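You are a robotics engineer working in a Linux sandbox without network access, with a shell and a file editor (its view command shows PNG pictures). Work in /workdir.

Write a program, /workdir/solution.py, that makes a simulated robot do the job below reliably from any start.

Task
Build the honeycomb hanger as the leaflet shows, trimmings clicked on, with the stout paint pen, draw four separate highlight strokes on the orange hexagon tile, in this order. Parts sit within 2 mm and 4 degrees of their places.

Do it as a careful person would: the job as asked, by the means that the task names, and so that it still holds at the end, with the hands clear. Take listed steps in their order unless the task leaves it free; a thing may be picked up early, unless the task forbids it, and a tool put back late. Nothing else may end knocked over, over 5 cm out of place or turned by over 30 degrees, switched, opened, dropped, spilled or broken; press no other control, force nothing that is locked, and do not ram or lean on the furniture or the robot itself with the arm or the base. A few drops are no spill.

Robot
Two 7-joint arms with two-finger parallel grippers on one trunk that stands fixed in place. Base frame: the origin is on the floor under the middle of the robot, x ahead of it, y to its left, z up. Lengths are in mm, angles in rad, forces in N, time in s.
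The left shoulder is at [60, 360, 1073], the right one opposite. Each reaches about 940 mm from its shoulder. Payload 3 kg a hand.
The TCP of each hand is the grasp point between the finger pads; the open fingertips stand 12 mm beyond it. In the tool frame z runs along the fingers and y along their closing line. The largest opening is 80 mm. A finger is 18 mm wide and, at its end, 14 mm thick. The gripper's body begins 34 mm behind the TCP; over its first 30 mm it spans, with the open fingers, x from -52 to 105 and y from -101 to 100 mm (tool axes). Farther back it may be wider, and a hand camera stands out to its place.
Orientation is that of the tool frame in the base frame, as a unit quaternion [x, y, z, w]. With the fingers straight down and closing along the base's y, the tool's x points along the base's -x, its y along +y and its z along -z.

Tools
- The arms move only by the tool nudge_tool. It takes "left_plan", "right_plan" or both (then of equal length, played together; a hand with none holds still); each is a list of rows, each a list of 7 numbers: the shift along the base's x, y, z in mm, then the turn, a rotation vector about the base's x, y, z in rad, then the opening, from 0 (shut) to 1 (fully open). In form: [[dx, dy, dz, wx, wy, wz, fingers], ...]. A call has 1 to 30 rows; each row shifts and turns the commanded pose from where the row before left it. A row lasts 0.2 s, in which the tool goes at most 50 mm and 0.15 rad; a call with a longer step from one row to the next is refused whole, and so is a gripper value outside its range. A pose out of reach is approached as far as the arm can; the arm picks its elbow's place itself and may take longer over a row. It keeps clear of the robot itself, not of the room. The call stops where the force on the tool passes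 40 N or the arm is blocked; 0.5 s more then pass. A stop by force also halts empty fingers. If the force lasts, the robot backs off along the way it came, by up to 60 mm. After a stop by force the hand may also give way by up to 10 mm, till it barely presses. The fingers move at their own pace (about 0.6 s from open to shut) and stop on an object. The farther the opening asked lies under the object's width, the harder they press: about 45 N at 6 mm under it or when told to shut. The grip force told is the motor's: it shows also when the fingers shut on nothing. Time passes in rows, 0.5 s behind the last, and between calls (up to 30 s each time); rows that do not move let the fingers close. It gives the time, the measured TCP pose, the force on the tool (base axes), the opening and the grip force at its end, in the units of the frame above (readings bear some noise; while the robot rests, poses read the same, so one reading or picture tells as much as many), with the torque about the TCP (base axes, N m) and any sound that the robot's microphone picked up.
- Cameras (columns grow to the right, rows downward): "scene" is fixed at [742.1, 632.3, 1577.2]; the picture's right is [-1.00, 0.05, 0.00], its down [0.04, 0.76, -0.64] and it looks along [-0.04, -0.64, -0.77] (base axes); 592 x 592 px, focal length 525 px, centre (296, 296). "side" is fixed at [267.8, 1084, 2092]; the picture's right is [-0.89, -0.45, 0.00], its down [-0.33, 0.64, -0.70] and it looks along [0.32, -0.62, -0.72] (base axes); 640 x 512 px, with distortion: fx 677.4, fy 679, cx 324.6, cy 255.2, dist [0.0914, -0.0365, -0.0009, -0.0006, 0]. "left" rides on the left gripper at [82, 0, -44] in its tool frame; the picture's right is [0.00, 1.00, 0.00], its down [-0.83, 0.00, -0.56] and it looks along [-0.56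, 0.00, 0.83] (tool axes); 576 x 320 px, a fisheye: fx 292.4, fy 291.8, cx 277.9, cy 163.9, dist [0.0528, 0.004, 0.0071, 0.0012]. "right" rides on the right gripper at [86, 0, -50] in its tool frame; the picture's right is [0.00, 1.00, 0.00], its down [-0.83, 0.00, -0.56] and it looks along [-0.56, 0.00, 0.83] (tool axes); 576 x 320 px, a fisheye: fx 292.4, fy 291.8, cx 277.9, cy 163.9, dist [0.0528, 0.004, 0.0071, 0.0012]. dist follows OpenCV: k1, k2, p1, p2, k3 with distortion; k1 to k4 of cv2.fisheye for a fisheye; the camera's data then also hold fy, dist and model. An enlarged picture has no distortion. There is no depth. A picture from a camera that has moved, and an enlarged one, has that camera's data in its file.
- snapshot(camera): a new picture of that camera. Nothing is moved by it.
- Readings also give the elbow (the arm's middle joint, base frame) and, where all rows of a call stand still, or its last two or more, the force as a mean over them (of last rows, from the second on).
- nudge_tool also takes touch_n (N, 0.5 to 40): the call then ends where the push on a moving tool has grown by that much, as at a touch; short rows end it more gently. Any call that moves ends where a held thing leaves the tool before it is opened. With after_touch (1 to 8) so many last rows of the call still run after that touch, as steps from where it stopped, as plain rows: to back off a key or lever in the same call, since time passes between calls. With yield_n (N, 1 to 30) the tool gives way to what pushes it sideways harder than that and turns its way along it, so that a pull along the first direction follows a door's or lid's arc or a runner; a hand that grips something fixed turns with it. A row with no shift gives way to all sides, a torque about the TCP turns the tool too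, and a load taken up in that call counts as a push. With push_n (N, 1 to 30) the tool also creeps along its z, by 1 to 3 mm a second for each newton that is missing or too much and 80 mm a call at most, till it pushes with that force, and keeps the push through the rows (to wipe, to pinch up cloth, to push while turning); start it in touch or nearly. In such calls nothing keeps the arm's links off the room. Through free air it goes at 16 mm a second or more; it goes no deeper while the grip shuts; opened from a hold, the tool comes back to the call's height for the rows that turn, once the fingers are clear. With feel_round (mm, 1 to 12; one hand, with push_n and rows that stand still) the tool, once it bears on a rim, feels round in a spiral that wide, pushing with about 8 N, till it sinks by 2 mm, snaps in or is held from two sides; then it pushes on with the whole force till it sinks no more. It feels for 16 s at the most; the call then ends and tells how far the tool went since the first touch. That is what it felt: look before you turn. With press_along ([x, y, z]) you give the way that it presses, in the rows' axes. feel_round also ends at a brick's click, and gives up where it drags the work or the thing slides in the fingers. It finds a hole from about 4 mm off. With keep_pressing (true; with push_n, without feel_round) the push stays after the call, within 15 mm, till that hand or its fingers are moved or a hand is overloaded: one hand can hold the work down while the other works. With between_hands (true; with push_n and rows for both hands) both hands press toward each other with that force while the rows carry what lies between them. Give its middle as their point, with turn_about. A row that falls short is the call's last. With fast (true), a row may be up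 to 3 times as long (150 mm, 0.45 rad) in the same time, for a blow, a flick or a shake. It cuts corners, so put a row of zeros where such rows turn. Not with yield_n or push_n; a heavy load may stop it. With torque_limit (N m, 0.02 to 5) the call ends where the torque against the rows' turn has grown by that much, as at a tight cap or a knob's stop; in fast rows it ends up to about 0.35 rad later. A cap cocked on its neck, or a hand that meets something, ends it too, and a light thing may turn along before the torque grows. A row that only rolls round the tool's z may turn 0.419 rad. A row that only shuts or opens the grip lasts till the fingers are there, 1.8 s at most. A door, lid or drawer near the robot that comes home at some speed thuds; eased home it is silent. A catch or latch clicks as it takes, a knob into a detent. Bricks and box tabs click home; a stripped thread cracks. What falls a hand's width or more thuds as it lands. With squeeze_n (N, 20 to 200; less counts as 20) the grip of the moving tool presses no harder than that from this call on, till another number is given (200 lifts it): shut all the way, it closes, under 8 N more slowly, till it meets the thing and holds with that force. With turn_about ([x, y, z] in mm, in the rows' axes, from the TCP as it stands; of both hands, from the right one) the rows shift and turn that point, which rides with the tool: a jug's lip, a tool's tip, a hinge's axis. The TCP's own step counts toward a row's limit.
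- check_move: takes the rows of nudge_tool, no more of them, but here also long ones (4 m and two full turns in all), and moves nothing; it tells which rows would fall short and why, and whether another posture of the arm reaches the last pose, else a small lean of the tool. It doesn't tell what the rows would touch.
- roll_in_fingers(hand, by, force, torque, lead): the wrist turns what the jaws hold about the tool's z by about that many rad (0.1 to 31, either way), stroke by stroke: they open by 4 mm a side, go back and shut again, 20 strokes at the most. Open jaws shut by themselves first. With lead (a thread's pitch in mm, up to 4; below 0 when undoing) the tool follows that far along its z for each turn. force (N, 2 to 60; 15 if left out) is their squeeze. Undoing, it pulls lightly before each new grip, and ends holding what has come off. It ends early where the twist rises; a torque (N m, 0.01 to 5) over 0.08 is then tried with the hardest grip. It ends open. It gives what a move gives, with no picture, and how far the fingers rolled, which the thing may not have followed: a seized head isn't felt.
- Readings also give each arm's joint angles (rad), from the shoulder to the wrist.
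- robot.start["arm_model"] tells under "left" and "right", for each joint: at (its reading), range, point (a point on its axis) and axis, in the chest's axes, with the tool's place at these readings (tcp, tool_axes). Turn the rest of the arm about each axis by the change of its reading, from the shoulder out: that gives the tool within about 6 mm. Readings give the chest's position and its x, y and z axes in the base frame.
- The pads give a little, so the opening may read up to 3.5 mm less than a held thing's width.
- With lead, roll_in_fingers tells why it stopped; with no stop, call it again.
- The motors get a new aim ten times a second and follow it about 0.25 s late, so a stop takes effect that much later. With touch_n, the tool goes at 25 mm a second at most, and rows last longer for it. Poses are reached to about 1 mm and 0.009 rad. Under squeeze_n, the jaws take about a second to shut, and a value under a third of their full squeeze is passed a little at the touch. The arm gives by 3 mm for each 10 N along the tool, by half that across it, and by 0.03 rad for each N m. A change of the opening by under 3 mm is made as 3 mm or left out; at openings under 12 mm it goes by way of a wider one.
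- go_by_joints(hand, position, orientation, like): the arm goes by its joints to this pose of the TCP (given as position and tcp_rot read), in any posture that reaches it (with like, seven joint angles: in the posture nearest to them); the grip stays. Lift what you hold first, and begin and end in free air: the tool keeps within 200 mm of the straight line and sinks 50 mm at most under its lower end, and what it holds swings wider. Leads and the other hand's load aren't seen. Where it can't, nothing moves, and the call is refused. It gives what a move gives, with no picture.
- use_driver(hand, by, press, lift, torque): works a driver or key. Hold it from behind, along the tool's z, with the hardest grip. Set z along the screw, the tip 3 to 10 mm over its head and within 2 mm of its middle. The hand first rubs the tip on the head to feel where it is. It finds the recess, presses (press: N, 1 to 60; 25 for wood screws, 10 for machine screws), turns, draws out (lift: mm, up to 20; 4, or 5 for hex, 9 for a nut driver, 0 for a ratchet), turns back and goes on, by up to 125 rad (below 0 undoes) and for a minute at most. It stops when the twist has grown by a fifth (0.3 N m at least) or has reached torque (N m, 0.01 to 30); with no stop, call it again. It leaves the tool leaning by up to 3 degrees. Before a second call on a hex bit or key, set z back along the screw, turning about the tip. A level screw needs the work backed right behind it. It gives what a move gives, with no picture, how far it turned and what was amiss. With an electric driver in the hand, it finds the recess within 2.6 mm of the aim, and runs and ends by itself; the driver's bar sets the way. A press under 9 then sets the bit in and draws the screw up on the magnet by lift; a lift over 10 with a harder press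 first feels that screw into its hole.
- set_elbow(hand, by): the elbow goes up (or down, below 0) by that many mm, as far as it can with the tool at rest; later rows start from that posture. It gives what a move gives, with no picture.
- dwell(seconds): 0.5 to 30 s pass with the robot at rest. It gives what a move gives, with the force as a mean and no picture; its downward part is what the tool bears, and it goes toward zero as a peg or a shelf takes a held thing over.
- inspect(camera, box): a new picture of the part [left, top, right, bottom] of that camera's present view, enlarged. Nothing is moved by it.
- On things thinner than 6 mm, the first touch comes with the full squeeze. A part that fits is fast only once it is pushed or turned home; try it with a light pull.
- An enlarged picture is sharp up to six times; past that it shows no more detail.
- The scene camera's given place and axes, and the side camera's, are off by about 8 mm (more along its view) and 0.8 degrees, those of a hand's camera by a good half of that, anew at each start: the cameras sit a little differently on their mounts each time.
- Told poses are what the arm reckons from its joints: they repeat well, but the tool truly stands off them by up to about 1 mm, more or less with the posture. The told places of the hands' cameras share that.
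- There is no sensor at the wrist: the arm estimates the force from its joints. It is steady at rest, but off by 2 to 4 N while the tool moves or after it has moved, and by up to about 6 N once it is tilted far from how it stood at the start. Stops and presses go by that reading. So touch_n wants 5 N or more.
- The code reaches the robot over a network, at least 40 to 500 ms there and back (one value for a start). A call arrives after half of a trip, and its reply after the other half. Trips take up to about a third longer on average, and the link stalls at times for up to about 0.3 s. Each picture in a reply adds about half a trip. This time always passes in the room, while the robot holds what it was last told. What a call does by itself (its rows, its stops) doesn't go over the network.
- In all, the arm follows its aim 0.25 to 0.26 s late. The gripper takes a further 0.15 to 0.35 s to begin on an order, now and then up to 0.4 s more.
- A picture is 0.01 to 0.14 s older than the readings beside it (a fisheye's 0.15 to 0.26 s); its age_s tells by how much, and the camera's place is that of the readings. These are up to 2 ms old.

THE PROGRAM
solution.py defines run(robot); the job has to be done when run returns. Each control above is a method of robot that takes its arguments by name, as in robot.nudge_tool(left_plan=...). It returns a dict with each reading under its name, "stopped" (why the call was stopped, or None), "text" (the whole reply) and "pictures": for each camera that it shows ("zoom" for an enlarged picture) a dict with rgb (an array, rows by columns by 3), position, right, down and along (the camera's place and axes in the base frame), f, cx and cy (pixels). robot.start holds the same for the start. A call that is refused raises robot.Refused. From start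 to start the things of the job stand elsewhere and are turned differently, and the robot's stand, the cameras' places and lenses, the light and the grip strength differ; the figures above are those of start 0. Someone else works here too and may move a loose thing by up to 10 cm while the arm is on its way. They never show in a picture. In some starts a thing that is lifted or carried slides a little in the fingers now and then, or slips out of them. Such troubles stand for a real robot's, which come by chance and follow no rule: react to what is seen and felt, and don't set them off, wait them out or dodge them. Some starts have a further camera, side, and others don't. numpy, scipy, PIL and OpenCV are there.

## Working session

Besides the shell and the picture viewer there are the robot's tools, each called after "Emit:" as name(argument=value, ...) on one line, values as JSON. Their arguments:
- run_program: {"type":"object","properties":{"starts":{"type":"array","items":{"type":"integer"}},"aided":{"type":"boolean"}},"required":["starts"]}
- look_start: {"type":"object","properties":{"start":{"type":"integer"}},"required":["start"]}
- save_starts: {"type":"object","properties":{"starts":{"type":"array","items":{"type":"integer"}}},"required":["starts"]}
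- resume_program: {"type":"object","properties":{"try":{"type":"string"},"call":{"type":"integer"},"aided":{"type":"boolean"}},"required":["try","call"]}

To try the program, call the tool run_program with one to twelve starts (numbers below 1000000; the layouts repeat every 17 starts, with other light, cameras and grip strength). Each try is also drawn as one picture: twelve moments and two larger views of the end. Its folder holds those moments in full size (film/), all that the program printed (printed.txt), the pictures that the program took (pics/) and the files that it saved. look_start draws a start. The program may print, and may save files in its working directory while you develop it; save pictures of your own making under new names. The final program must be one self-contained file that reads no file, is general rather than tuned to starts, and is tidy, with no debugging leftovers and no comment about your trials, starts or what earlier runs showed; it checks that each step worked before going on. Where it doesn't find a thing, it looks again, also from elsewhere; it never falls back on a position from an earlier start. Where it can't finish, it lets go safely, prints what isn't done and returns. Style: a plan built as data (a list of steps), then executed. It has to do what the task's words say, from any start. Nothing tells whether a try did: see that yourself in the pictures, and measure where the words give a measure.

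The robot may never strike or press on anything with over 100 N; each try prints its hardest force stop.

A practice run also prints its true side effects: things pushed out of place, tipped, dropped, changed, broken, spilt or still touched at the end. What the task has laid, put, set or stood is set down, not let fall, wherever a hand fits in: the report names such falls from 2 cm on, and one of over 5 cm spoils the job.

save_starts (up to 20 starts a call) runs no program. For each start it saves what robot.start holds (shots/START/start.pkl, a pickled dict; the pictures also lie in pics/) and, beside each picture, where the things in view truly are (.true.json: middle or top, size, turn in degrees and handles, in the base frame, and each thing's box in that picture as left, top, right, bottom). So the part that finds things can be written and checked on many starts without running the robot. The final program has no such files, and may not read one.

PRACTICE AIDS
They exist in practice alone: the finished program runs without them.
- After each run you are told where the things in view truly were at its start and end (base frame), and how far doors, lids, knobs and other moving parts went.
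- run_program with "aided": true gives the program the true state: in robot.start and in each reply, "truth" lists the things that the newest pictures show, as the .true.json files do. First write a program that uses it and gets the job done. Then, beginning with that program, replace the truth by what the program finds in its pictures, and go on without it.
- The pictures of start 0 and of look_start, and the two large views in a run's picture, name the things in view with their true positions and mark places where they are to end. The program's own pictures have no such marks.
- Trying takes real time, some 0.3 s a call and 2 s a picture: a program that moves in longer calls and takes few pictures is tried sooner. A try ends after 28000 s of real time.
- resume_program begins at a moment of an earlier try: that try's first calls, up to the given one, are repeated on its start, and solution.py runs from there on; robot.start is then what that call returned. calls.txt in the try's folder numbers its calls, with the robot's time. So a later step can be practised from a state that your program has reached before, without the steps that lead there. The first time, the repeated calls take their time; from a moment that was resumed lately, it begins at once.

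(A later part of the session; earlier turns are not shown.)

```bash
cd /workdir; cat dev/p3b_chart.py dev/p4_hand.py
```

```text
# Colours against the table's: logarithms of red to green, green to blue, and brightness.
PALETTE = {"table": (0, 0, 0), "shade": (0.02, 0.02, -0.45), "white": (0.1, 0.12, 0.28), "black": (0.1, 0.13, -0.9),
           "teal": (-0.22, 0.06, -0.15), "orange": (0.37, 0.75, -0.15), "yellow": (0.3, 1.15, -0.3),
           "red": (0.95, 0.3, -0.65), "brown": (0.42, 0.37, -0.75), "tan": (0.26, 0.39, -0.12)}

# What a thing shows from above: (colours, from radius, to radius, least and usual share of that ring).
GROUND = "table shade"
MARKS = {
    "frame": [("brown", 0, 60, 0.5, 0.95)],
    "orange": [("orange", 0, 30, 0.25, 0.6), ("orange tan white", 0, 30, 0.5, 0.9)],
    "white": [("white", 0, 30, 0.4, 0.9), (GROUND, 40, 46, 0.2, 0.5)],
    "teal": [("teal", 0, 30, 0.4, 0.95)],
    "bead": [("red", 0, 8, 0.3, 0.85)],
    "sunflower": [("yellow orange", 9, 17, 0.4, 0.8), ("brown red", 0, 6, 0.3, 0.8)],
    "bee": [("yellow orange tan", 0, 16, 0.05, 0.2), ("black", 0, 16, 0.0, 0.04), ("white", 0, 12, 0.05, 0.2),
            (GROUND, 21, 28, 0.8, 0.97), ("table", 18, 28, 0.4, 0.75)],
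    "bow": [("black", 10, 28, 0.02, 0.1), ("orange tan brown", 0, 8, 0.4, 0.85),
            ("black white shade", 14, 28, 0.25, 0.5), (GROUND + " black white", 14, 40, 0.8, 0.93)],
    "stand": [("tan", 0, 32, 0.4, 0.9)],
}
# All the colours of a thing, its most telling ones, and the least share of it that these cover from any side.
TINTS = {
    "frame": ("brown tan", "brown", 0.1),
    "orange": ("orange tan white yellow", "orange", 0.2),
    "white": ("white", "white", 0.2),
    "teal": ("teal", "teal", 0.2),
    "bead": ("red brown", "red", 0.2),
    "sunflower": ("yellow orange brown red", "yellow orange", 0.2),
    "bee": ("yellow orange tan black white", "yellow orange tan", 0.12),
    "bow": ("black white orange tan brown", "black", 0.08),
    "stand": ("tan brown", "tan", 0.2),
    "pen": ("black white", "black", 0.1),
}


def nearest_colours(tone):
    """The palette's entries for logarithms of red, green and blue against the table's."""
    colour = tone @ np.array([[1, -1, 0], [0, 1, -1], [1 / 3, 1 / 3, 1 / 3]], np.float32).T
    weights = np.float32([1, 0.7, 0.4])
    return np.argmin([np.square((colour - np.float32(entry)) * weights).sum(-1) for entry in PALETTE.values()], axis=0)


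def among(colours, names):
    return np.isin(colours, [list(PALETTE).index(name) for name in names.split()])


def tinted(view, table_tone, name, T):
    """Whether a view shows a thing's telling colours where it would be at that pose."""
    mask = np.zeros(view.rgb.shape[:2], np.uint8)
    cv2.fillConvexPoly(mask, cv2.convexHull(view.pixels(apply(T, KINDS[name].shape.points)).astype(np.int32)), 1)
    _, telling, least = TINTS[name]
    return np.sum(among(nearest_colours(np.log(view.rgb[mask > 0] + 8.0) - table_tone), telling)) > least * mask.sum()


def largest(mask):
    """The largest connected part of a mask."""
    labels, _ = ndimage.label(mask)
    return labels == 1 + np.argmax(np.bincount(labels.ravel(), minlength=2)[1:])


def filled(mask):
    """The convex hull of a mask."""
    hull = np.zeros(mask.shape, np.uint8)
    if mask.any():
        cv2.fillConvexPoly(hull, cv2.convexHull(cv2.findNonZero(mask.astype(np.uint8))), 1)
    return hull > 0


class Chart:
    """A wide view laid flat on the table: the bare table, the leaflet, and the colours of the rest."""

    CELL = 1.5

    def __init__(self, view, height):
        self.view = view
        heading = stance_of(view.tool)[3]
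        self.origin = pose(*view.camera[:2, 3], height, heading) @ pose(-120, -420)
        ahead, across = np.meshgrid(np.arange(0, 720, self.CELL), np.arange(0, 840, self.CELL), indexing="ij")
        self.points = apply(self.origin, np.dstack([ahead, across, 0 * ahead]))
        size, coarse = ahead.shape[::-1], self.points[::4, ::4]
        seen = view.shows(coarse.reshape(-1, 3)).reshape(coarse.shape[:2])
        seen = ndimage.minimum_filter(cv2.resize(seen.astype(np.uint8), size, interpolation=cv2.INTER_NEAREST), 9) > 0
        rgb = view.sample(view.rgb, view.pixels(self.points)).astype(np.float32)
        tone = np.log(cv2.GaussianBlur(rgb, (0, 0), 0.7) + 8)
        slope = sum(np.square(cv2.Sobel(tone, cv2.CV_32F, *order, scale=1 / 8)).sum(2) for order in ((1, 0), (0, 1)))
        self.bare = largest(seen & (cv2.GaussianBlur(np.sqrt(slope), (0, 0), 1.5) < 0.022))
        self.table_tone = np.median(tone[self.bare], axis=0)
        weight = self.bare[::4, ::4].astype(np.float32) + 1e-4
        known = np.where(self.bare[..., None], tone, self.table_tone)[::4, ::4]
        table = cv2.GaussianBlur(known * weight[..., None], (0, 0), 7) / cv2.GaussianBlur(weight, (0, 0), 7)[..., None]
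        self.colour = np.where(seen, nearest_colours(tone - cv2.resize(table, size)), -1)
        self.colour[~filled(self.bare)] = -1
        self.paper = self.find_paper(ahead)
        self.colour[filled(self.paper)] = -1

    def find_paper(self, ahead):
        """The white of the leaflet: patches that are larger than any part, or far off and cut by the view's edge."""
        paper = cv2.GaussianBlur(among(self.colour, "white").astype(np.float32), (0, 0), 3) > 0.6
        labels, _ = ndimage.label((self.colour >= 0) & ~self.bare)
        for k, cut in enumerate(ndimage.find_objects(labels), 1):
            mine = labels[cut] == k
            around = tuple(slice(max(0, c.start - 1), c.stop + 1) for c in cut)
            big = (paper[cut] & mine).sum() * self.CELL ** 2 > 4500
            cut_off = np.any(self.colour[around][ndimage.binary_dilation(labels[around] == k)] < 0)
            if not (big or cut_off and ahead[cut].max() > 520):
                paper[cut] &= ~mine
        return paper & ~self.bare

    def blank_leaflet(self, foot, half_width):
        """Leaves out the leaflet, whose pictures have the colours of the parts, where its place is known."""
        sheet = Solid(np.vstack([box([4, 200], [-half_width, half_width], [-1]),
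                                 box([4 + LEAFLET_LEAN * 300], [-half_width, half_width], [300])]))
        eye, cells = (apply(inv(foot), points) for points in (self.view.camera[:3, 3], self.points.reshape(-1, 3)))
        self.colour[sheet.hides(eye, cells).reshape(self.colour.shape)] = -1

    def share(self, mask, inner, outer):
        """For each cell, the share of the ring round it that the mask covers."""
        steps = np.arange(-int(outer / self.CELL), int(outer / self.CELL) + 1) * self.CELL
        radius = np.hypot(steps, steps[:, None])
        kernel = ((radius >= inner) & (radius <= outer)).astype(np.float32)
        return cv2.filter2D(mask.astype(np.float32), -1, kernel / kernel.sum())

    def behind(self, discs):
        """The cells that upright cylinders (x, y, lowest z, radius, highest z) hide."""
        mask = np.zeros(self.colour.shape, np.uint8)
        for x, y, low, radius, high in discs:
            pixels = self.view.pixels(lathe([(radius + 4, low), (radius + 4, high)], centre=(x, y)))
            shadow = apply(inv(self.origin), self.view.on_plane(pixels, self.origin[2, 3]))
            cv2.fillConvexPoly(mask, cv2.convexHull((shadow[:, 1::-1] / self.CELL).astype(np.int32)), 1)
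        return mask > 0

    def peak(self, score):
        best = np.unravel_index(cv2.GaussianBlur(score.astype(np.float32), (0, 0), 2).argmax(), score.shape)
        return self.points[best], score[best]

    def spot(self, name, covered):
        """Where a thing shows best, lying by itself outside the covered discs, and how well (1 at best)."""
        score = np.ones(self.colour.shape, np.float32)
        for x, y, radius in covered:
            score[norm(self.points[..., :2] - (x, y)) < radius] = 0
        for colours, inner, outer, least, usual in MARKS[name]:
            score *= np.clip((self.share(among(self.colour, colours), inner, outer) - least) / (usual - least), 0, 1)
        return self.peak(score)

    def strays(self, name, riders, known, near):
        """The places, the likeliest first, that show colours of a thing which the known things don't account for."""
        odd = among(self.colour, " ".join(TINTS[part][0] for part in {name, *riders}))
        for other, T in known.items():
            odd &= ~(self.behind(KINDS[other].discs(T)) & among(self.colour, TINTS[other][0]))
        _, telling, least = TINTS[name]
        radius = max(KINDS[name].radius, KINDS[name].height / 4)
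        told = self.share(odd & among(self.colour, telling), 0, radius)
        score = self.share(odd, 0, radius) * np.clip(told / least, 0.2, 1)
        score /= 1 + (norm(self.points[..., :2] - near[:2]) / 200) ** 2
        for _ in range(3):
            point, best = self.peak(score)
            if best > 0.03:
                yield point
            score[norm(self.points[..., :2] - point[:2]) < radius + 12] = 0


# --------------------------------------------------------------------------- the hands

FINGERS_DOWN = np.diag([-1.0, 1, -1, 1])
MOST_ROWS = 30
USUAL_POSTURE = [0.0, 0.1, 0.0, 1.95, 0.0, 1.1, 0.0]    # joint angles with the elbow up and the fingers down


def tool_pose(stance):
    """A stance is (x, y, z, heading, tilt): the hand's camera faces along the heading, the fingers
    close across it, and a positive tilt points them that way."""
    return pose(*stance[:4]) @ twist([0, 0, 0, 0, -stance[4], 0]) @ FINGERS_DOWN


def stance_of(T):
    heading = np.arctan2(-T[0, 1], T[1, 1])
    return np.r_[T[:3, 3], heading, np.arctan2(T[:2, 2] @ unit(heading), -T[2, 2])]


def raised(stance, by):
    return stance + [0, 0, by, 0, 0]


def at_height(stance, z):
    return np.r_[stance[:2], z, stance[3:]]


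def between(stances, step, turn):
    """The way through these stances in steps of that length and turn at the most."""
    for start, goal in zip(stances, stances[1:]):
        count = int(max(norm(goal[:3] - start[:3]) / step, norm(goal[3:] - start[3:]) / turn)) + 1
        yield from start + np.outer(np.arange(1, count + 1) / count, goal - start)


def finger_shape(gap):
    """What the hand hides from its own camera."""
    pad = box([-9.5, 9.5], [gap / 2 - 1, gap / 2 + 14], [-10, 12])
    root = np.vstack([box([-10, 10], [gap / 2 + 3, gap / 2 + 16], [-8]),
                      box([-12, 12], [gap / 2, gap / 2 + 28], [-36])])
    body = box([-32, 32], [-101, 101], [-34, -100])
    return Shape(hiders=[part * [1, side, 1] for part in (pad, root) for side in (1, -1)] + [body])


def pad_edges(gap):
    """The edges of the dark finger pads that the hand's camera sees."""
    edges = np.array([[(7.1, 2, 10.8), (7.1, 9, 10.8)], [(8.6, 9.5, 9.8), (8.8, 9.5, -4.5)],
                      [(9, 8.1, -6), (-7, 8.1, -6)], [(-8.2, 7, -5.9), (-8.2, 2, -5.9)]]) + [0, gap / 2, 0]
    return np.vstack([edges, edges * [1, -1, 1]])


@functools.lru_cache
def hand_balls(gap):
    """Balls (x, y, z, radius) that fill the hand with some room to spare, in the tool's axes."""
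    finger = np.vstack([box([-9, 0, 9], [0, 7, 14], [FINGERTIP]), box([-9, 9], [17], [-6]),
                        box([-12, 12], [28], [-33])]) + [0, gap / 2, 0]
    underside = np.vstack([box([-22, 0, 22], np.linspace(-91, 91, 10), [-47]), box([-42], [-20, 0, 20], [-47]),
                           box([45, 70, 95], [-14, 14], [-47])])
    sized = [(finger, 0), (finger * [1, -1, 1], 0), (underside, 16), (box([0], [-66, 66], [-80]), 42),
             (box([0, 80], [0], [-85]), 42), (box([0], [0], [-130, -180, -230]), 62)]
    return np.vstack([np.c_[points, np.full(len(points), radius)] for points, radius in sized])


def camera_pose(picture):
    T = np.eye(4)
    T[:3, :3] = Rotation.from_matrix(np.c_[picture["right"], picture["down"], picture["along"]]).as_matrix()
    T[:3, 3] = picture["position"]
    return T


class Hand:
    """One arm with its gripper and camera.  It keeps track of the pose that it was last told."""

    def __init__(self, robot, side):
        self.robot, self.side = robot, side
        self.sign = 1 if side == "left" else -1
        start = robot.start
        first_joint = start["arm_model"][side]["point"][0]
        self.shoulder = np.add(start["chest position"], first_joint @ np.array(start["chest axes"]))
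        self.clicks = 0
        self.read(start)
        self.aim = self.tool
        self.stance = self.wound(stance_of(self.tool))
        self.opening = min(1.0, self.gap / FULL_GAP + 0.01)
        self.lens = start["pictures"][side]
        self.mount = inv(self.tool) @ camera_pose(self.lens)
        self.correction, self.calibrated = np.eye(4), False
        self.settled = True

    def read(self, reply):
        self.tool = np.eye(4)
        self.tool[:3, :3] = Rotation.from_quat(reply[self.side + "_tcp_rot"]).as_matrix()
        self.tool[:3, 3] = reply[self.side + "_position"]
        self.gap = reply[self.side + "_finger_gap"]
        self.joints = np.array(reply[self.side + "_joint angles"])
        self.stopped, self.time = reply["stopped"], reply["t"]
        self.clicks += any(sound in str(reply.get("heard")) for sound in ("snap", "click"))

    def slipped(self):
        """Whether the last call ended because the load left the fingers."""
        return "left the tool" in str(self.stopped)

    # ----- reach

    def bearing(self, point):
        return np.arctan2(point[1] - self.shoulder[1], point[0] - self.shoulder[0])

    def wrist_turn(self, stance):
        """How far the last joint stands from the middle of its range."""
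        return wrap(stance[3] - self.bearing(stance) + self.sign * 45 * DEG)

    def wound(self, stance):
        """The same stance, its heading counted the way the wrist can turn."""
        return np.r_[stance[:3], self.bearing(stance) - self.sign * 45 * DEG + self.wrist_turn(stance), stance[4]]

    def wrist(self, stance):
        """Where the forearm ends."""
        axis = np.r_[np.sin(stance[4]) * unit(stance[3]), -np.cos(stance[4])]
        knuckle = stance[:3] - 207 * axis
        inward = np.cross(axis, np.cross(self.shoulder - knuckle, axis))
        return knuckle + 88 * inward / norm(inward)

    def strain(self, stance):
        """How near a stance comes to the straight arm or to the end of the wrist's turn, which are at 1."""
        return max((norm(self.wrist(stance) - self.shoulder) - 519) / 200, abs(self.wrist_turn(stance)) / (158 * DEG))

    def twisted(self):
        """Whether the shoulder or the wrist has swung round into a posture in which the arm reaches less."""
        return abs(self.joints[[0, 2, 4]]).max() > 100 * DEG

    def balls(self, stance, gap):
        """The hand and the forearm as (x, y, lowest z, radius)."""
        balls, wrist = hand_balls(gap), self.wrist(stance)
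        forearm = wrist + np.outer(np.linspace(0, 0.35, 6), self.shoulder - wrist)
        balls = np.vstack([np.c_[apply(tool_pose(stance), balls[:, :3]), balls[:, 3]], np.c_[forearm, np.full(6, 65)]])
        balls[:, 2] -= balls[:, 3]
        return balls

    # ----- moving

    def play(self, rows, **how):
        self.read(self.robot.nudge_tool(**{self.side + "_plan": rows}, **how))

    def move(self, *stances, gap=None, step=40.0, rest=0, **how):
        """Goes through the stances.  Tells whether it got to the last one without a stop."""
        way = [self.stance, *map(self.wound, stances)]
        if gap is not None:
            self.opening = float(np.clip(gap / FULL_GAP, 0, 1))
        poses = [self.aim] + [tool_pose(stance) for stance in between(way, step, 0.13)]
        rows = [[*(T[:3, 3] - last[:3, 3]), *Rotation.from_matrix((T @ inv(last))[:3, :3]).as_rotvec(), self.opening]
                for last, T in zip(poses, poses[1:] + rest * poses[-1:])]
        for k in range(0, len(rows), MOST_ROWS):
            self.play(np.array(rows[k:k + MOST_ROWS]).tolist(), **how)
            if self.stopped:
                break
        self.settled = rest >= 3 and not self.stopped
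        self.stance, self.aim = way[-1], poses[-1]
        miss = inv(self.aim) @ self.tool
        on_course = norm(miss[:3, 3]) < 3 and np.trace(miss) > 4 - 0.025 ** 2
        if self.stopped or "touch_n" not in how and (rest or not on_course):
            self.aim, self.stance = self.tool, self.wound(stance_of(self.tool))
        return on_course and not self.stopped

    def swing(self, stance):
        """Goes to a stance by the joints, into the usual posture.  Tells whether the arm could."""
        orientation = Rotation.from_matrix(tool_pose(stance)[:3, :3]).as_quat().tolist()
        try:
            self.read(self.robot.go_by_joints(hand=self.side, position=stance[:3].tolist(), orientation=orientation,
                                              like=USUAL_POSTURE))
        except self.robot.Refused:
            return False
        self.aim, self.stance, self.settled = self.tool, self.wound(stance_of(self.tool)), False
        return not self.stopped

    def rest(self, rows=3, **how):
        self.play(rows * [[0, 0, 0, 0, 0, 0, self.opening]], **how)
        self.settled = True

    def settle_grip(self):
        """Waits till the fingers have stopped moving."""
        for _ in range(6):
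            before = self.gap
            self.rest()
            if abs(self.gap - before) < 0.25:
                break

    def grip(self, gap, **how):
        self.opening = float(np.clip(gap / FULL_GAP, 0, 1))
        self.rest(5, **how)

    # ----- looking

    def camera(self):
        return self.tool @ self.mount @ self.correction

    def fisheye_pixels(self, points):
        q = apply(inv(self.camera()), points)
        angle = np.arctan2(norm(q[:, :2]), q[:, 2])
        bent = angle * (1 + sum(k * angle ** (2 * n + 2) for n, k in enumerate(self.lens["dist"])))
        centre = [self.lens["cx"], self.lens["cy"]]
        return centre + self.lens["f"] * q[:, :2] * (bent / (norm(q[:, :2]) + 1e-9))[:, None]

    def look(self, points=None):
        """A picture that just holds these points, or a wide one."""
        if not self.settled:
            self.rest()
        size = np.array(self.lens["rgb"].shape[1::-1])
        middle, half = size / 2, np.array([200.0, 160.0])
        if points is not None:
            at = self.fisheye_pixels(np.asarray(points))
            middle = np.clip((at.min(0) + at.max(0)) / 2, 20, size - 20)
            half = np.clip(abs(at - middle).max(), 40, 200) * np.ones(2)
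            half[1] = min(half[1], middle[1], size[1] - middle[1])
        corners = np.r_[np.maximum(middle - half, 0), np.minimum(middle + half, size)]
        picture = self.robot.inspect(camera=self.side, box=[int(c) for c in corners])["pictures"]["zoom"]
        return View(picture, self.tool, self.camera(), [(finger_shape(self.gap), self.tool)])
```

```bash
cd /workdir; cat dev/p6_scout.py
```

```text
# --------------------------------------------------------------------------- getting about and finding things

TABLE_GUESS = 740.0
HOVER, TRAVEL, OVERVIEW = 65.0, 175.0, 350.0    # heights above a grip, and two above the table
CONVINCING = 0.6                                # the share of a thing's edges that a sighting needs
PATIENCE = 5000.0                               # the robot's time in s after which nothing is searched for any more
# Places (x, y, heading) from which the left hand views the table; the right hand's are mirrored.
LOOKOUTS = [(620, 150, 0), (620, 430, 0)]
MORE_LOOKOUTS = [(560, 290, 0), (700, 420, -50), (700, 60, 40), (720, 260, 0), (640, 60, -60), (640, 400, 50)]


class Scout:
    """Moves the empty hands about, and keeps the bench up to date with what their cameras see."""

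    def __init__(self, robot):
        self.robot = robot
        self.hands = [Hand(robot, side) for side in ("left", "right")]
        self.bench = Bench(TABLE_GUESS)
        self.planner = Planner(self.hands, self.bench)
        self.load = None
        self.lost = set()       # the things that have to be found again
        self.last_seen = {}     # where each of those was thought to be
        self.fallen = set()     # the things that may have tipped over
        self.table_tones = {}   # for each hand, the table's colour in its camera

    # ----- getting about

    def follow(self, hand, *stances, **how):
        """Goes through the stances; a miss in free air is made up for once."""
        if not hand.move(*stances, **how) and not hand.stopped:
            hand.move(stances[-1], **how)
        if hand.slipped():
            raise Trouble(f"the {hand.side} hand lost its hold")
        miss = hand.wound(stance_of(hand.tool)) - hand.wound(stances[-1])
        if hand.stopped or norm(miss[:3]) > 5 or norm(wrap(miss[3:])) > 2.5 * DEG:
            self.bench.shunned.append(hand.wound(stances[-1]))
            raise Trouble(f"the {hand.side} hand did not get there ({hand.stopped or 'out of reach'})")

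    def way(self, hand, goal, gap):
        """Stances that lead an empty hand to the goal over the tops of all things."""
        top = self.bench.height + TRAVEL
        if self.bench.leaflet is None:
            return [at_height(hand.stance, max(top, hand.stance[2])), goal]
        return self.planner.route(hand, hand.stance, goal, [top, top + 80], gap)

    def park(self, hand):
        spot = np.array([450, hand.sign * 400, self.bench.height + 310, 0, 0])
        if norm(hand.stance[:3] - spot[:3]) > 20:
            self.untwist(hand)
            self.follow(hand, *self.way(hand, spot, hand.gap))

    def untwist(self, hand):
        """Brings an empty arm out of an odd posture, high above the table."""
        if hand.twisted() and not self.load:
            high = self.bench.height + OVERVIEW
            hand.move(at_height(hand.stance, high), step=20)
            for x, y in itertools.product((620, 700), (300, 180, 400)):
                if hand.swing(np.array([x, hand.sign * y, high, 0, 0])):
                    return

    def travel(self, hand, goal, gap):
        """Brings a hand to the goal, with the other one out of its way."""
        for other in self.hands:
            if other is not hand:
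                self.park(other)
        self.untwist(hand)
        way = self.way(hand, goal, max(gap, hand.gap))
        if norm(way[0][:3] - hand.stance[:3]) > 1:
            self.follow(hand, way[0])
        self.follow(hand, *way[1:], gap=None if self.load else gap, rest=3)

    # ----- seeing

    def calibrate(self, hand):
        """Finds how the camera truly sits on the hand from where it sees the open fingers."""
        view = hand.look(apply(hand.tool, box([-15, 15], [-65, 65], [-20, 20])))
        view.hiders = []
        pads = Shape(lines=apply(inv(hand.mount), pad_edges(hand.gap)), step=0.5)
        found = Sighting(view.camera)
        for shift, turn in ((14, 0.001), (3, 0.005)):
            found = locate(view, pads, [found.pose], np.repeat([8, turn], 3), (shift,) * 3)
        if found.quality < CONVINCING:
            raise Trouble(f"the {hand.side} camera does not show the fingers")
        hand.correction = inv(found.pose) @ view.camera
        hand.calibrated = True

    def picture(self, hand, name, guess, shift, turn=0.0):
        """A picture that holds a thing within that shift and turn of a guess."""
        kind = KINDS[name]
        hull = apply(guess, kind.hull if turn < 0.6 else lathe([(kind.radius, 0), (kind.radius, kind.height)]))
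        return hand.look(np.vstack([hull + step for step in box([-shift, shift], [-shift, shift], [0])]))

    def fit(self, hand, name, guess, shift, turn, doubt=(1.5, 0.012), view=None):
        """Looks for a thing within that shift and turn of a guess; doubt is that of its height and of its lean."""
        kind = KINDS[name]
        turn = min(turn, kind.period / 2)
        view = view or self.picture(hand, name, guess, shift, turn)
        near = {**self.bench.at, **({self.load.name: self.load.pose()} if self.load else {})}
        others = [(KINDS[other].shape, T) for other, T in near.items()
                  if other != name and norm(T[:2, 3] - guess[:2, 3]) < 220]
        doubts = np.array([shift, shift, doubt[0], doubt[1], doubt[1], 0.1 if kind.period else 0.001])
        shape = self.load.shape() if self.load and self.load.name == name else kind.shape
        if name == "frame" and name not in self.bench.at:
            shape = frame_shape(frozenset(self.bench.mounted))
        return locate(view, shape, [guess], doubts, (shift, shift, doubt[0] * (doubt[0] > 2)), turn, others)

    def note(self, name, found, least=CONVINCING):
        """Takes a sighting as the thing's pose if it is good enough, and tells whether it is."""
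        upright = lean_of(found.pose) < 5 * DEG
        if found.quality < least or not (upright or KINDS[name].tumbles):
            return False
        self.bench.put(name, levelled(found.pose) if upright and name != "pen" else found.pose)
        if name == "frame":
            self.bench.height = found.pose[2, 3]
        return True

    def ground(self, hand, name):
        """Slides a fallen thing along the line of sight onto the table, unless it may lie on others."""
        T, kind = self.bench.at[name], KINDS[name]
        sight_line = kind.middle(T) - hand.camera()[:3, 3]
        above = kind.lowest(T) - self.bench.height
        beneath = self.bench.footprint(name) * [1, 1, 0, 1] + [0, 0, self.bench.height, 0]
        stands = abs(above) < 3 and not self.bench.askew(name)
        if not stands and (above < 0 or not self.bench.in_the_way(beneath, {name}, 0)):
            aside = above * sight_line[:2] / max(-sight_line[2], 0.8 * norm(sight_line[:2]))
            self.bench.put(name, pose(*aside, -above) @ T)

    def sight(self, hand, name, shift, turn, guess=None, view=None):
        """Notes where a thing is; tells whether it was seen near the guess."""
        guess = self.bench.at[name] if guess is None else guess
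        doubt = (8, 0.15) if name in self.fallen else (1.5, 0.04 if name == "pen" else 0.012)
        seen = self.note(name, self.fit(hand, name, guess, shift, turn, doubt, view))
        if seen and name in self.fallen:
            self.ground(hand, name)
        return seen

    def sight_fallen(self, hand, name, point):
        """Looks for a thing in any attitude on the line of sight through a point."""
        kind, eye = KINDS[name], hand.camera()[:3, 3]
        middle = point + (eye - point) * (self.bench.height + 13 - point[2]) / (eye[2] - point[2])
        shift = 20 + kind.height / 8
        view = hand.look(middle + ring(max(kind.radius, kind.height / 2) + shift, 0))
        guesses = [pose(*middle) @ attitude @ pose(z=-kind.height / 2) for attitude in kind.tumbles]
        doubt = np.array([15, 15, 15, 0.2, 0.2, 0.2 if kind.period else 0.001])
        others = [(KINDS[other].shape, T) for other, T in self.bench.at.items() if other in {"stand", "pen"} - {name}]
        best = Sighting(guesses[0])
        for choice in (guesses[:1], guesses):
            if best.quality < 0.82:
                found = locate(view, kind.shape, choice, doubt, (shift, shift, 0), kind.period / 2, others, tries=24)
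                best = max(best, refine(view, kind.shape, found.pose, found.pose, doubt, others), key=BY_QUALITY)
        seen = tinted(view, self.table_tones[hand], name, best.pose) and self.note(name, best, 0.66)
        if seen:
            self.fallen.add(name)
            self.ground(hand, name)
        return seen

    def overlook(self, hand, lookout):
        """Charts the table from a lookout."""
        x, y, heading = lookout
        stance = np.array([x, hand.sign * y, self.bench.height + OVERVIEW, hand.sign * heading * DEG, 0])
        self.travel(hand, stance, FULL_GAP)
        if not hand.calibrated:
            self.calibrate(hand)
        chart = Chart(hand.look(), self.bench.height)
        if self.bench.leaflet is not None:
            chart.blank_leaflet(*self.bench.leaflet)
        self.table_tones[hand] = chart.table_tone
        return chart

    def sight_stowed_pen(self, hand):
        """Looks for the pen in its stand."""
        seen = self.note("pen", self.fit(hand, "pen", self.bench.at["stand"] @ pose(z=PEN_FOOT), 8, 0, (1.5, 0.04)))
        if seen:
            self.fallen.discard("pen")
        return seen

    def sight_upright(self, hand, name, point):
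        """Looks for a thing that stands near a point, turned any way, and with the stand for the pen in it."""
        shift = 12 + (0.45 if self.bench.mounted else 0.3) * KINDS[name].radius
        if not self.sight(hand, name, shift, np.pi, pose(*point)):
            return False
        pen_expected = name == "stand" and "pen" not in {*self.bench.at, *self.fallen} and not self.load
        if pen_expected and not self.sight_stowed_pen(hand):
            self.bench.forget(name)
        return name in self.bench.at

    def pick_out(self, hand, chart, names):
        """Notes those of the named things that the chart shows by themselves and a closer look bears out."""
        for name in [name for name in MARKS if name in names]:
            point, score = chart.spot(name, self.bench.covered())
            if score > 0.4 and chart.view.shows(point + ring(0.7 * KINDS[name].radius, 0)).all():
                self.sight_upright(hand, name, point)

    def pick_out_stray(self, hand, chart, name, near):
        """Tries the places that show the colours of a thing which may have fallen or lie close to others."""
        if name == "pen" and "stand" in self.bench.at and self.sight_stowed_pen(hand):
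            return
        sight = self.sight_fallen if KINDS[name].tumbles else self.sight_upright
        for point in chart.strays(name, self.bench.mounted if name == "frame" else (), self.bench.at, near):
            if sight(hand, name, point):
                return

    def survey(self):
        """Finds the table, the leaflet and all the things."""
        charts = []
        for hand, lookout in itertools.product(self.hands, LOOKOUTS):
            charts.append(self.overlook(hand, lookout))
            self.pick_out(hand, charts[-1], set(KINDS) - set(self.bench.at))
        self.bench.lay_out(charts)
        self.search(set(KINDS) - {"pen"} - set(self.bench.at))

    def search(self, names, skip=0):
        """Looks from one place after another, the nearest first but for so many, till the named things are found."""
        names = set(names)
        self.lost |= names
        self.last_seen.update({name: KINDS[name].middle(self.bench.at[name]) for name in names & set(self.bench.at)})
        self.bench.forget(*(rider for name in names for rider in self.bench.group(name)))
        sides = [self.last_seen[name][1] for name in names & set(self.last_seen)]
        places = sorted(itertools.product([self.load.hand] if self.load else self.hands, LOOKOUTS + MORE_LOOKOUTS),
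                        key=lambda place: 250 * (place[1] in MORE_LOOKOUTS)
                        + min((abs(y - place[0].sign * place[1][1]) for y in sides), default=0))
        for hand, lookout in places[skip:] + places[:skip]:
            if names <= set(self.bench.at) or hand.time > PATIENCE:
                break
            chart = self.overlook(hand, lookout)
            self.pick_out(hand, chart, names - set(self.bench.at) - self.fallen)
            for name in sorted(names - set(self.bench.at)):
                self.pick_out_stray(hand, chart, name, self.last_seen.get(name, hand.tool[:3, 3]))
        self.lost -= names & set(self.bench.at)
        if names & self.lost:
            raise Trouble("not found: " + ", ".join(KINDS[name].title for name in sorted(names & self.lost)))
```

```bash
cd /workdir; sed -n 1,290p dev/p7_job.py
```

```text
# --------------------------------------------------------------------------- the work

LIFTS = (42.0, 62.0, 92.0, 150.0)   # heights above the table at which a load may be carried, the lowest first
# Where a hole is tried for its peg, along and across the line of sight; the camera judges distance least well.
PEG_SEARCH = [(0, 0), (0, 0), (1.3, 0), (-1.3, 0), (0, 1.2), (0, -1.2), (2.5, 0), (-2.5, 0)]
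PRESSES = ((32, 1.0), (40, 1.0), (40, 2.5))     # the force and the step of each press on a trimming
# The strokes run along the orange tile's x; they lie at these y.
STROKES, STROKE_LENGTH = (4.0, -4.0, -12.0, -20.0), 25.0
NIB_DEPTHS = (1.6, 2.4, 3.2, 3.2)   # how far past its touch the pen is aimed; the arm's give turns that into a push


class Load:
    """A thing in a hand: its pose in the tool's axes, and the stance in which it was taken."""

    def __init__(self, name, hold, T):
        self.name, self.hand, self.grip, self.origin = name, hold.hand, hold.grip, hold.hand.stance
        self.held = inv(self.hand.tool) @ T
        self.width = self.gap = self.hand.gap
        self.tries = 0          # how often the hand has tried to get rid of it

    def pose(self):
        return self.hand.tool @ self.held

    def shape(self):
        squeezed = self.name == "bow" and self.gap < 13
        return bow_shape(round(self.gap + 1, 1) / 16) if squeezed else KINDS[self.name].shape

    def gone(self):
        """Whether the fingers have closed on nothing."""
        if abs(self.hand.gap - self.gap) > 0.4 or self.hand.slipped():
            self.hand.settle_grip()
            self.gap = self.hand.gap
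        return self.gap < min(0.5 * self.width, 6)

    def stance_at(self, point, stance):
        """A stance with this one's heading and tilt that brings the thing to the point."""
        return stance + np.r_[point - (tool_pose(stance) @ self.held)[:3, 3], 0, 0]

    def stance_for(self, T):
        """The stance that brings the thing to this pose, upright as far as the hand can make it."""
        return self.stance_at(T[:3, 3], self.hand.wound(stance_of(T @ inv(self.held))))


class Job(Scout):
    """The actions that the plan is made of."""

    def __init__(self, robot):
        super().__init__(robot)
        self.placed = {}        # for each part, the hand and the stance that put it on its seat
        self.clicked = set()
        self.doubted = set()    # the tiles that a mishap may have dislodged
        self.begun = set()      # the strokes that the pen has started on
        self.stand_trail = []   # the places from which the pen's stand was shifted

    # ----- taking and shifting

    def find_again(self, hand, name):
        """Looks for a thing that is not where it was thought to be."""
        if not (name in self.fallen and self.sight_fallen(hand, name, KINDS[name].middle(self.bench.at[name]))):
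            self.search({"stand" if name == "pen" and name not in self.fallen else name})

    def take(self, name, hold):
        """Grips a thing, looking at it on the way.  Tells whether it still lay as the hold was meant for."""
        hand, grip, stance = hold.hand, hold.grip, hold.stance
        askew = self.bench.askew(name)
        self.travel(hand, raised(stance, HOVER), grip.gap())
        for height, shift in ((HOVER, 14), (0, 5)):
            if not self.sight(hand, name, shift, 0.25):
                if askew and not height:
                    break
                self.find_again(hand, name)
                return False
            T = self.bench.at[name]
            stance = hand.wound(grip.stance(T))
            stance[2] += max(0, self.bench.height - 0.5 - KINDS[name].lowest(T))
            blockers = self.bench.in_the_way(hand.balls(stance, grip.gap()), self.bench.group(name), 0)
            unforeseen = blockers - hold.blockers or askew != self.bench.askew(name)
            if norm(stance[:2] - hold.stance[:2]) > 10 or height and unforeseen:
                return False
            if height:
                self.follow(hand, raised(stance, 30))
            if height or norm(stance[:2] - hand.tool[:2, 3]) > 1.5 or abs(stance[3] - hand.stance[3]) > 2 * DEG:
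                arrived = hand.move(stance, step=4, rest=3, touch_n=10)
                if not arrived and norm(hand.tool[:3, 3] - stance[:3]) > (5 if askew else 2.5):
                    self.bench.shunned.append(stance)
                    raise Trouble(f"the fingers do not get down to the {KINDS[name].title}")
        hand.grip(0)
        loosely = grip.rough or askew or name == "bow"
        if not (6 < hand.gap < grip.gap() - 3 if loosely else -3.5 < hand.gap - grip.width < 2):
            self.bench.shunned.append(stance)
            self.let_go(hand, grip.gap())
            raise Trouble(f"the fingers did not close on the {KINDS[name].title}")
        return True

    def let_go(self, hand, gap):
        hand.grip(gap)
        self.load = None
        self.follow(hand, raised(hand.stance, 10), raised(hand.stance, HOVER), step=15, rest=3)

    def shift(self, move):
        """Slides a thing over the table, or lifts it a little on the way, and sees where it ends."""
        name, hand, grip = move.name, move.hold.hand, move.hold.grip
        if not self.take(name, move.hold):
            return
        load, askew = Load(name, move.hold, self.bench.at[name]), self.bench.askew(name)
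        goal = hand.wound(grip.landing(self.bench.at[name], move.goal))
        if not askew:
            goal[2] = load.origin[2]
        top = max(goal[2], load.origin[2]) + move.lift + 0.5
        if not hand.move(at_height(load.origin, top), at_height(goal, top), step=15):
            goal = at_height(hand.stance, goal[2])
        if move.lift and not load.gone():
            hand.move(raised(goal, -4), step=3, touch_n=8)
        elif not load.gone():
            hand.move(goal, step=4, rest=2)
        if KINDS[name].tumbles and (grip.rough or load.gone()):
            self.fallen.add(name)
        T = load.pose()
        self.bench.put(name, T if askew else pose(*T[:2, 3], self.bench.height, yaw_of(T)))
        self.lost.add(name)
        self.let_go(hand, grip.gap())
        turn = np.pi if grip.rough or name == "stand" else 0.3
        if askew or load.gap < 6 or not self.sight(hand, name, 25 if grip.rough else 12, turn):
            self.find_again(hand, name)
        self.lost.discard(name)

    def push(self, name, hand, start, end):
        """Pushes a thing along with the shut fingertips, and sees where it ends."""
        expected = KINDS[name].middle(self.bench.at[name])
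        self.travel(hand, raised(start, HOVER), FULL_GAP)
        if not self.sight(hand, name, 14, 0.25):
            return self.find_again(hand, name)
        if norm(KINDS[name].middle(self.bench.at[name]) - expected) > 4:
            return
        self.bench.shunned.append(start)
        self.fallen.add(name)
        self.follow(hand, raised(start, 25), gap=0, rest=5)
        if hand.move(start, step=3, touch_n=8):
            hand.move(end, step=3, touch_n=10)
        self.follow(hand, raised(hand.stance, HOVER), step=15, rest=3)
        self.sight(hand, "frame", 14, 0.15)
        self.search({name})

    def make_way(self, move):
        """Pushes or shifts a thing, and remembers from where if it is the pen's stand."""
        if isinstance(move, Push):
            return self.push(*move)
        if move.name == "stand":
            self.stand_trail.append(self.bench.at["stand"])
        self.shift(move)

    def bring_frame(self):
        """Slides the frame to where the hands can work on it, first clearing its way."""
        for _ in range(10):
            move = self.planner.frame_move()
            if move is None:
                return
            self.make_way(move)
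            if move.name == "frame" and norm(self.bench.at["frame"][:2, 3] - move.goal[:2, 3]) < 10:
                return
        raise Trouble("the frame could not be brought within reach")

    def fetch(self, name):
        """Takes a part so that it can be mounted, first shifting what it takes.  Gives the stance for placing it."""
        for _ in range(14):
            if not self.bench.askew(name) and not self.planner.placings(name):
                self.bring_frame()
            pair = self.planner.mounting(name)
            if pair is None:
                move = self.planner.way_for(name)
                if move is None:
                    break
                self.make_way(move)
            elif self.take(name, pair[0]):
                self.take_up(name, pair[0])
                return pair[1].stance
        self.lost.add(name)
        raise Trouble(f"the {KINDS[name].title} could not be taken")

    def take_up(self, name, hold):
        self.load = Load(name, hold, self.bench.at[name])
        self.bench.forget(name)
        self.fallen.discard(name)
        self.measure_load()

    def check_load(self):
        if self.load.gone():
            raise Trouble(f"the {KINDS[self.load.name].title} slipped out of the fingers")

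    def measure_load(self):
        """Finds how the load sits in the fingers, where it may have slid."""
        self.check_load()
        load = self.load
        view = self.picture(load.hand, load.name, load.pose(), 6)
        found = self.fit(load.hand, load.name, load.pose(), 4, 0.15, (0.7, 0.02), view)
        for slide in (0, 10, 20, 28) if load.name == "pen" else (0,):
            if found.quality < 0.78:
                loose = self.fit(load.hand, load.name, load.pose() @ pose(z=-slide), 8, 0.3, (8, 0.15), view)
                found = max(found, loose, key=BY_QUALITY)
        if found.quality < CONVINCING:
            raise Trouble(f"the {KINDS[load.name].title} does not sit right in the fingers")
        load.held = inv(load.hand.tool) @ found.pose

    def carry(self, goal):
        """Brings the load to the goal, as low over the table as it can go."""
        load, hand = self.load, self.load.hand
        ground = hand.stance[2] - load.pose()[2, 3] + self.bench.height
        way = self.planner.route(hand, hand.stance, goal, ground + np.array(LIFTS), load.gap, (load.name, load.held))
        self.follow(hand, *way, step=20, rest=3)

    def approach(self, hand, stance):
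        """Comes down on a stance in stages, each of which makes up for the miss of the one before."""
        for height, step in ((6, 2.5), (3, 1.5), (0, 1.5)):
            self.follow(hand, raised(stance, height), step=step, rest=2)

    def lower(self, hand, stance, force, step=1.2):
        """Goes down towards a stance till it meets that force.  Gives how far above the stance it stays."""
        deepest = raised(stance, -3 - 0.7 * force)
        hand.move(deepest, step=max(step, norm(deepest[:3] - hand.stance[:3]) / (MOST_ROWS - 1)), touch_n=force)
        if self.load:
            self.check_load()
        return hand.tool[2, 3] - stance[2]

    # ----- mounting

    def doubt_tiles(self):
        """Notes that the tiles which no trimming holds yet have to be looked at again."""
        self.doubted |= {tile for tile, trimming in zip(POCKETS, PEGS)
                         if tile in self.bench.mounted and trimming not in self.bench.mounted}

    def sight_frame(self, hand, name):
        """Looks at the frame round a part's seat."""
        view = hand.look(apply(self.bench.seat(name), ring(75, 0)))
        if not (self.sight(hand, "frame", 5, 0.05, view=view) or self.sight(hand, "frame", 25, 0.3)):
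            self.lost.add("frame")
            self.doubt_tiles()
            raise Trouble("the frame is not where it was")

    def line_up(self):
        """Looks at the load and the frame.  Gives the stance that puts the load on its seat."""
        load = self.load
        self.measure_load()
        self.sight_frame(load.hand, load.name)
        seat, period = self.bench.seat(load.name), KINDS[load.name].period
        turn = wrap(yaw_of(seat) - yaw_of(load.pose()), period) if period else 0
        return load.stance_for(pose(*seat[:3, 3], yaw_of(load.pose()) + turn))

    def thread(self):
        """Slips the load over its peg and down to its seat.  Gives the stance of the seat."""
        load, hand = self.load, self.load.hand
        peg = PEG_TOP - SEATS[load.name][2, 3]
        for tried, offset in enumerate(PEG_SEARCH):
            goal = self.line_up()
            goal[:2] += apply(pose(yaw=goal[3]), [*offset, 0])[:2]
            self.approach(hand, raised(goal, peg + 2.5))
            if self.lower(hand, goal, 8) < (2.2 if load.name in POCKETS and not tried else 3.3):
                return goal
            self.follow(hand, at_height(hand.stance, goal[2] + peg + 11), step=5, rest=3)
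        self.doubt_tiles()
        raise Trouble(f"the {KINDS[load.name].title} does not go onto its peg")

    def place(self, name):
        """Fetches a part and leaves it on its peg; a trimming is pushed as hard as the grip allows."""
        placing = self.fetch(name)
        hand, gap, clicks = self.load.hand, self.load.grip.gap(), self.load.hand.clicks
        self.carry(raised(placing, PEG_TOP + 9 - SEATS[name][2, 3]))
        goal = self.thread()
        if name in PEGS and hand.clicks == clicks:
            self.lower(hand, goal, 15, step=0.6)
        if name in PEGS and hand.clicks > clicks:
            self.clicked.add(name)
        self.bench.fasten(name)
        self.placed[name] = (hand, goal)
        self.let_go(hand, gap)

    def seated(self, name, turn):
        """Looks, if need be from other sides too, whether a part sits on its seat and within that turn."""
        kind = KINDS[name]
        proud = 1.5 if name in PEGS and name not in self.clicked else 0
        other_sides = [(hold.hand, hold.stance) for hold in self.planner.placings(name)[:2]]
        for hand, stance in [self.placed[name]] + other_sides:
            self.hover(hand, stance)
            self.sight_frame(hand, name)
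            seat = self.bench.seat(name) @ pose(z=proud)
            found = self.fit(hand, name, seat, 4, 0.15, (0.6, 0.03))
            miss = inv(seat) @ found.pose
            in_place = norm(miss[:2, 3]) < 2 and abs(miss[2, 3]) < 2.5 and lean_of(miss) < 4 * DEG
            in_line = not kind.period or abs(wrap(yaw_of(miss), kind.period)) < turn
```

```bash
cd /workdir; sed -n 290,560p dev/p7_job.py
```

```text
            in_line = not kind.period or abs(wrap(yaw_of(miss), kind.period)) < turn
            if found.quality > CONVINCING and in_place and in_line:
                return True
            if found.quality > 0.9 and name not in self.clicked:
                break
        return False

    def hover(self, hand, stance):
        if norm(hand.stance[:3] - raised(stance, HOVER)[:3]) > 15 or abs(hand.stance[3] - stance[3]) > 0.2:
            self.travel(hand, raised(stance, HOVER), 40)

    def press_home(self, name):
        """Presses on the top of a trimming with the shut fingers till it clicks."""
        hand, stance = self.placed[name]
        for force, step in PRESSES:
            clicks = hand.clicks
            self.hover(hand, stance)
            top = np.r_[apply(self.bench.seat(name), [0, 0, KINDS[name].height + FINGERTIP]), stance[3], 0]
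            self.follow(hand, raised(top, 20), gap=0, rest=5)
            self.follow(hand, raised(top, 5), step=5)
            self.lower(hand, top, force, step)
            if hand.clicks > clicks:
                self.clicked.add(name)
            self.follow(hand, raised(top, 20), step=5)
            self.follow(hand, raised(stance, HOVER), gap=40, rest=4)
            if name in self.clicked:
                return
            self.sight_frame(hand, name)
        raise Trouble(f"the {KINDS[name].title} does not click")

    def secure(self, name):
        """Puts a part on its seat, clicks it home if it is a trimming, and sees that it sits right."""
        if name not in self.bench.mounted:
            self.place(name)
        if name not in self.clicked and not self.seated(name, 2.5 * DEG):
            self.bench.unfasten(name)
            self.fallen.add(name)
            if not self.sight(self.placed[name][0], name, 6, 0.3):
                self.lost.add(name)
            raise Trouble(f"the {KINDS[name].title} does not sit right on its peg")
        if name in PEGS:
            if name not in self.clicked:
                self.press_home(name)
            if not self.seated(name, 4.5 * DEG):
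                raise Trouble(f"the {KINDS[name].title} clicked on, but is not seen in its place")

    def mount(self, name):
        """Secures a part, after the tiles that are in doubt."""
        for part in [tile for tile in POCKETS if tile in self.doubted] + [name]:
            self.secure(part)
            self.doubted.discard(part)

    # ----- drawing

    def fetch_pen(self):
        """Takes the pen out of its stand and carries it to the orange tile."""
        for _ in range(6):
            pair = self.planner.drawing()
            if pair is None:
                self.bring_frame()
            elif self.take("pen", pair[0]):
                hand = pair[0].hand
                self.take_up("pen", pair[0])
                self.follow(hand, raised(hand.stance, STAND_HEIGHT + 14 - PEN_FOOT), step=10, rest=3)
                self.check_pen()
                self.carry(raised(pair[1].stance, 36))
                return self.check_pen()
        raise Trouble("the pen could not be taken")

    def check_pen(self):
        """Finds how the pen sits in the fingers.  It can slide far, and has to be taken anew then."""
        self.measure_load()
        if norm(self.load.held[:3, 3]) > PEN_TIPS + FINGERTIP + 9:
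            raise Trouble("the pen has slid in the fingers")

    def nib_stance(self, x, y):
        """The stance that brings the nib to a point of the orange tile's face."""
        point = apply(self.bench.at["orange"], [x, y, TILE_HEIGHT])
        return self.load.stance_for(pose(*point, yaw_of(self.load.pose())))

    def view_tile(self):
        """Holds the pen where it hides none of the strokes, and looks at it and at the orange tile."""
        hand = self.load.hand
        beyond = self.nib_stance(0, 12 if unit(hand.stance[3]) @ self.bench.at["orange"][:2, 1] > 0 else -28)
        to_eye = hand.camera()[:3, 3] - self.load.pose()[:3, 3]
        stance = beyond + np.r_[24 * to_eye / to_eye[2], 0, 0]
        self.follow(hand, at_height(hand.stance, stance[2]), stance, step=10, rest=3)
        self.check_pen()
        self.sight_frame(hand, "orange")
        view = self.picture(hand, "orange", self.bench.at["orange"], 4)
        found = self.fit(hand, "orange", self.bench.at["orange"], 4, 0.1, view=view)
        if found.quality < CONVINCING:
            raise Trouble("the orange tile is not seen on its seat")
        self.bench.put("orange", levelled(found.pose))
        return view

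    def painted(self, view, y):
        """Whether the tile shows white along a stroke."""
        strip = box(np.linspace(-0.38, 0.38, 40) * STROKE_LENGTH, y + np.linspace(-2.5, 2.5, 21), [TILE_HEIGHT])
        rgb = view.sample(view.rgb, view.pixels(apply(self.bench.at["orange"], strip).reshape(40, 21, 3)))
        return np.mean(np.any(rgb[..., 2] > 0.55 * rgb[..., 0], axis=1)) > 0.8

    def draw(self, y):
        """Draws a stroke on the orange tile, pressing harder till it shows."""
        if self.load is None:
            self.return_pen()
            self.fetch_pen()
            if self.painted(self.view_tile(), y) and y in self.begun:
                return
        hand = self.load.hand
        for depth in NIB_DEPTHS:
            start, end = (self.nib_stance(side * STROKE_LENGTH / 2, y) for side in (-1, 1))
            self.follow(hand, at_height(start, hand.stance[2]), raised(start, 12), step=10)
            self.approach(hand, raised(start, 3))
            touch = self.lower(hand, start, 5, step=0.6)
            if abs(touch) < 2.5:
                self.begun.add(y)
                hand.move(raised(start, touch - depth), raised(start, touch - depth), raised(end, touch - depth),
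                          raised(end, touch - depth), raised(end, touch + 8), step=1.5)
                self.check_load()
            if self.painted(self.view_tile(), y) and y in self.begun:
                return
        raise Trouble("the pen leaves no stroke")

    def pick_up_pen(self):
        """Takes the fallen pen so that it can be stood up, first shifting it if need be."""
        for _ in range(10):
            hold = self.planner.standing_up()
            if hold is None:
                move = self.planner.way_for("pen")
                if move is None:
                    break
                self.make_way(move)
            elif self.take("pen", hold):
                return self.take_up("pen", hold)
        self.lost.add("pen")
        raise Trouble("the fallen pen could not be picked up")

    def return_pen(self):
        """Stands the pen in its stand, from the hand or from where it fell."""
        if self.load is None and self.bench.askew("pen"):
            self.pick_up_pen()
        if self.load is None:
            return
        load, hand = self.load, self.load.hand
        clear = STAND_HEIGHT + 2 - PEN_FOOT
        for _ in range(5):
            hold = self.planner.stowing(hand, np.arctan2(-load.held[0, 2], -load.held[2, 2]))
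            if hold is None:
                break
            self.carry(load.stance_at(apply(self.bench.at["stand"], [0, 0, STAND_HEIGHT + 26]), hold.stance))
            self.measure_load()
            if not self.sight(hand, "stand", 14, 0.25):
                self.search({"stand"})
                continue
            goal = load.stance_for(pose(*apply(self.bench.at["stand"], [0, 0, PEN_FOOT]), yaw_of(load.pose())))
            self.approach(hand, raised(goal, clear))
            if self.lower(hand, goal, 8, step=2) < 5:
                self.bench.put("pen", load.pose())
                self.let_go(hand, load.grip.gap())
                if self.sight(hand, "pen", 5, 0):
                    return
                self.lost.add("stand")
                raise Trouble("the pen is not seen in its stand")
            self.follow(hand, raised(goal, clear + 14), step=5, rest=3)
        raise Trouble("the pen does not go into its stand")

    def restore_stand(self):
        """Slides the pen's stand back the way it came, if it had to make way."""
        spots = sorted(box(range(-15, 16, 15), range(-15, 16, 15), [0]), key=norm)
        for _ in range(3 * len(self.stand_trail)):
            while self.stand_trail and norm(self.bench.at["stand"][:2, 3] - self.stand_trail[-1][:2, 3]) < 25:
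                self.stand_trail.pop()
            goals = [pose(*spot) @ home for home in self.stand_trail[-1:] for spot in spots]
            move = self.planner.shift_to("stand", goals)
            if move is None:
                break
            self.shift(move)
        if self.stand_trail:
            raise Trouble("the pen stand could not be put back")

    # ----- troubles

    def set_down(self):
        """Puts the load back where it came from; if that keeps failing, on what is below it."""
        load, hand = self.load, self.load.hand
        load.tries += 1
        if load.name == "pen" and load.tries == 1:
            return self.return_pen()
        if load.tries < 4:
            self.carry(raised(load.origin, STAND_HEIGHT + 14 if load.name == "pen" else 20))
        self.lower(hand, at_height(hand.stance, load.origin[2]), 8, step=2)
        self.lose()
        self.let_go(hand, load.grip.gap())

    def lose(self):
        """Notes that the load is out of the hand, and has to be looked for."""
        self.bench.put(self.load.name, self.load.pose())
        self.lost.add(self.load.name)
        self.fallen.add(self.load.name)
        self.load = None

    def clear_hands(self):
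        """Leaves both hands empty and well above the table."""
        if self.load and self.load.gone():
            print(f"the {KINDS[self.load.name].title} fell")
            self.load.hand.grip(self.load.grip.gap())   # the fingers may have shut on a peg instead
            self.lose()
        elif self.load:
            self.set_down()
        for hand in self.hands:
            if hand.stance[2] < self.bench.height + TRAVEL - 5:
                self.untwist(hand)
                self.follow(hand, at_height(hand.stance, max(self.bench.height + TRAVEL, hand.stance[2])), step=15)

    def attempt(self, step):
        """Does a step.  After a trouble it clears the hands, finds again what may have moved, and tries anew."""
        troubles = []
        while len(troubles) < TRIES and all(troubles.count(trouble) < REPEATS for trouble in troubles):
            try:
                if troubles:
                    self.clear_hands()
                    self.search(self.lost, skip=len(troubles) - 1)
                step.action(self, *step.arguments)
                return True
            except Exception as trouble:    # a refused call or a fit that breaks down is a trouble like the others
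                print(f"{step.text}: {trouble}")
                troubles.append(str(trouble))
        return False

    def withdraw(self):
        self.clear_hands()
        for hand in self.hands:
            self.park(hand)


# --------------------------------------------------------------------------- the plan

class Step(NamedTuple):
    text: str
    action: Callable
    arguments: tuple = ()


TRIES, REPEATS = 12, 5      # a step is given up after so many troubles, or so many of the same one
PLAN = [
    Step("take the hands out of the view", Job.withdraw),
    Step("find the parts", Job.survey),
    Step("bring the frame within reach", Job.bring_frame),
    *(Step(f"lay the {KINDS[name].title} into the frame", Job.mount, (name,)) for name in POCKETS),
    *(Step(f"click the {KINDS[name].title} on", Job.mount, (name,)) for name in PEGS),
    *(Step(f"draw stroke {k}", Job.draw, (y,)) for k, y in enumerate(STROKES, 1)),
    Step("put the pen back", Job.return_pen),
    Step("put the pen stand back", Job.restore_stand),
]
LEAVE = Step("let go and clear the hands", Job.withdraw)


def run(robot):
    job = Job(robot)
    left = list(itertools.dropwhile(job.attempt, PLAN))
    if not job.attempt(LEAVE):
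        left.append(LEAVE)
    print("not done: " + "; ".join(step.text for step in left) if left else "done")
```

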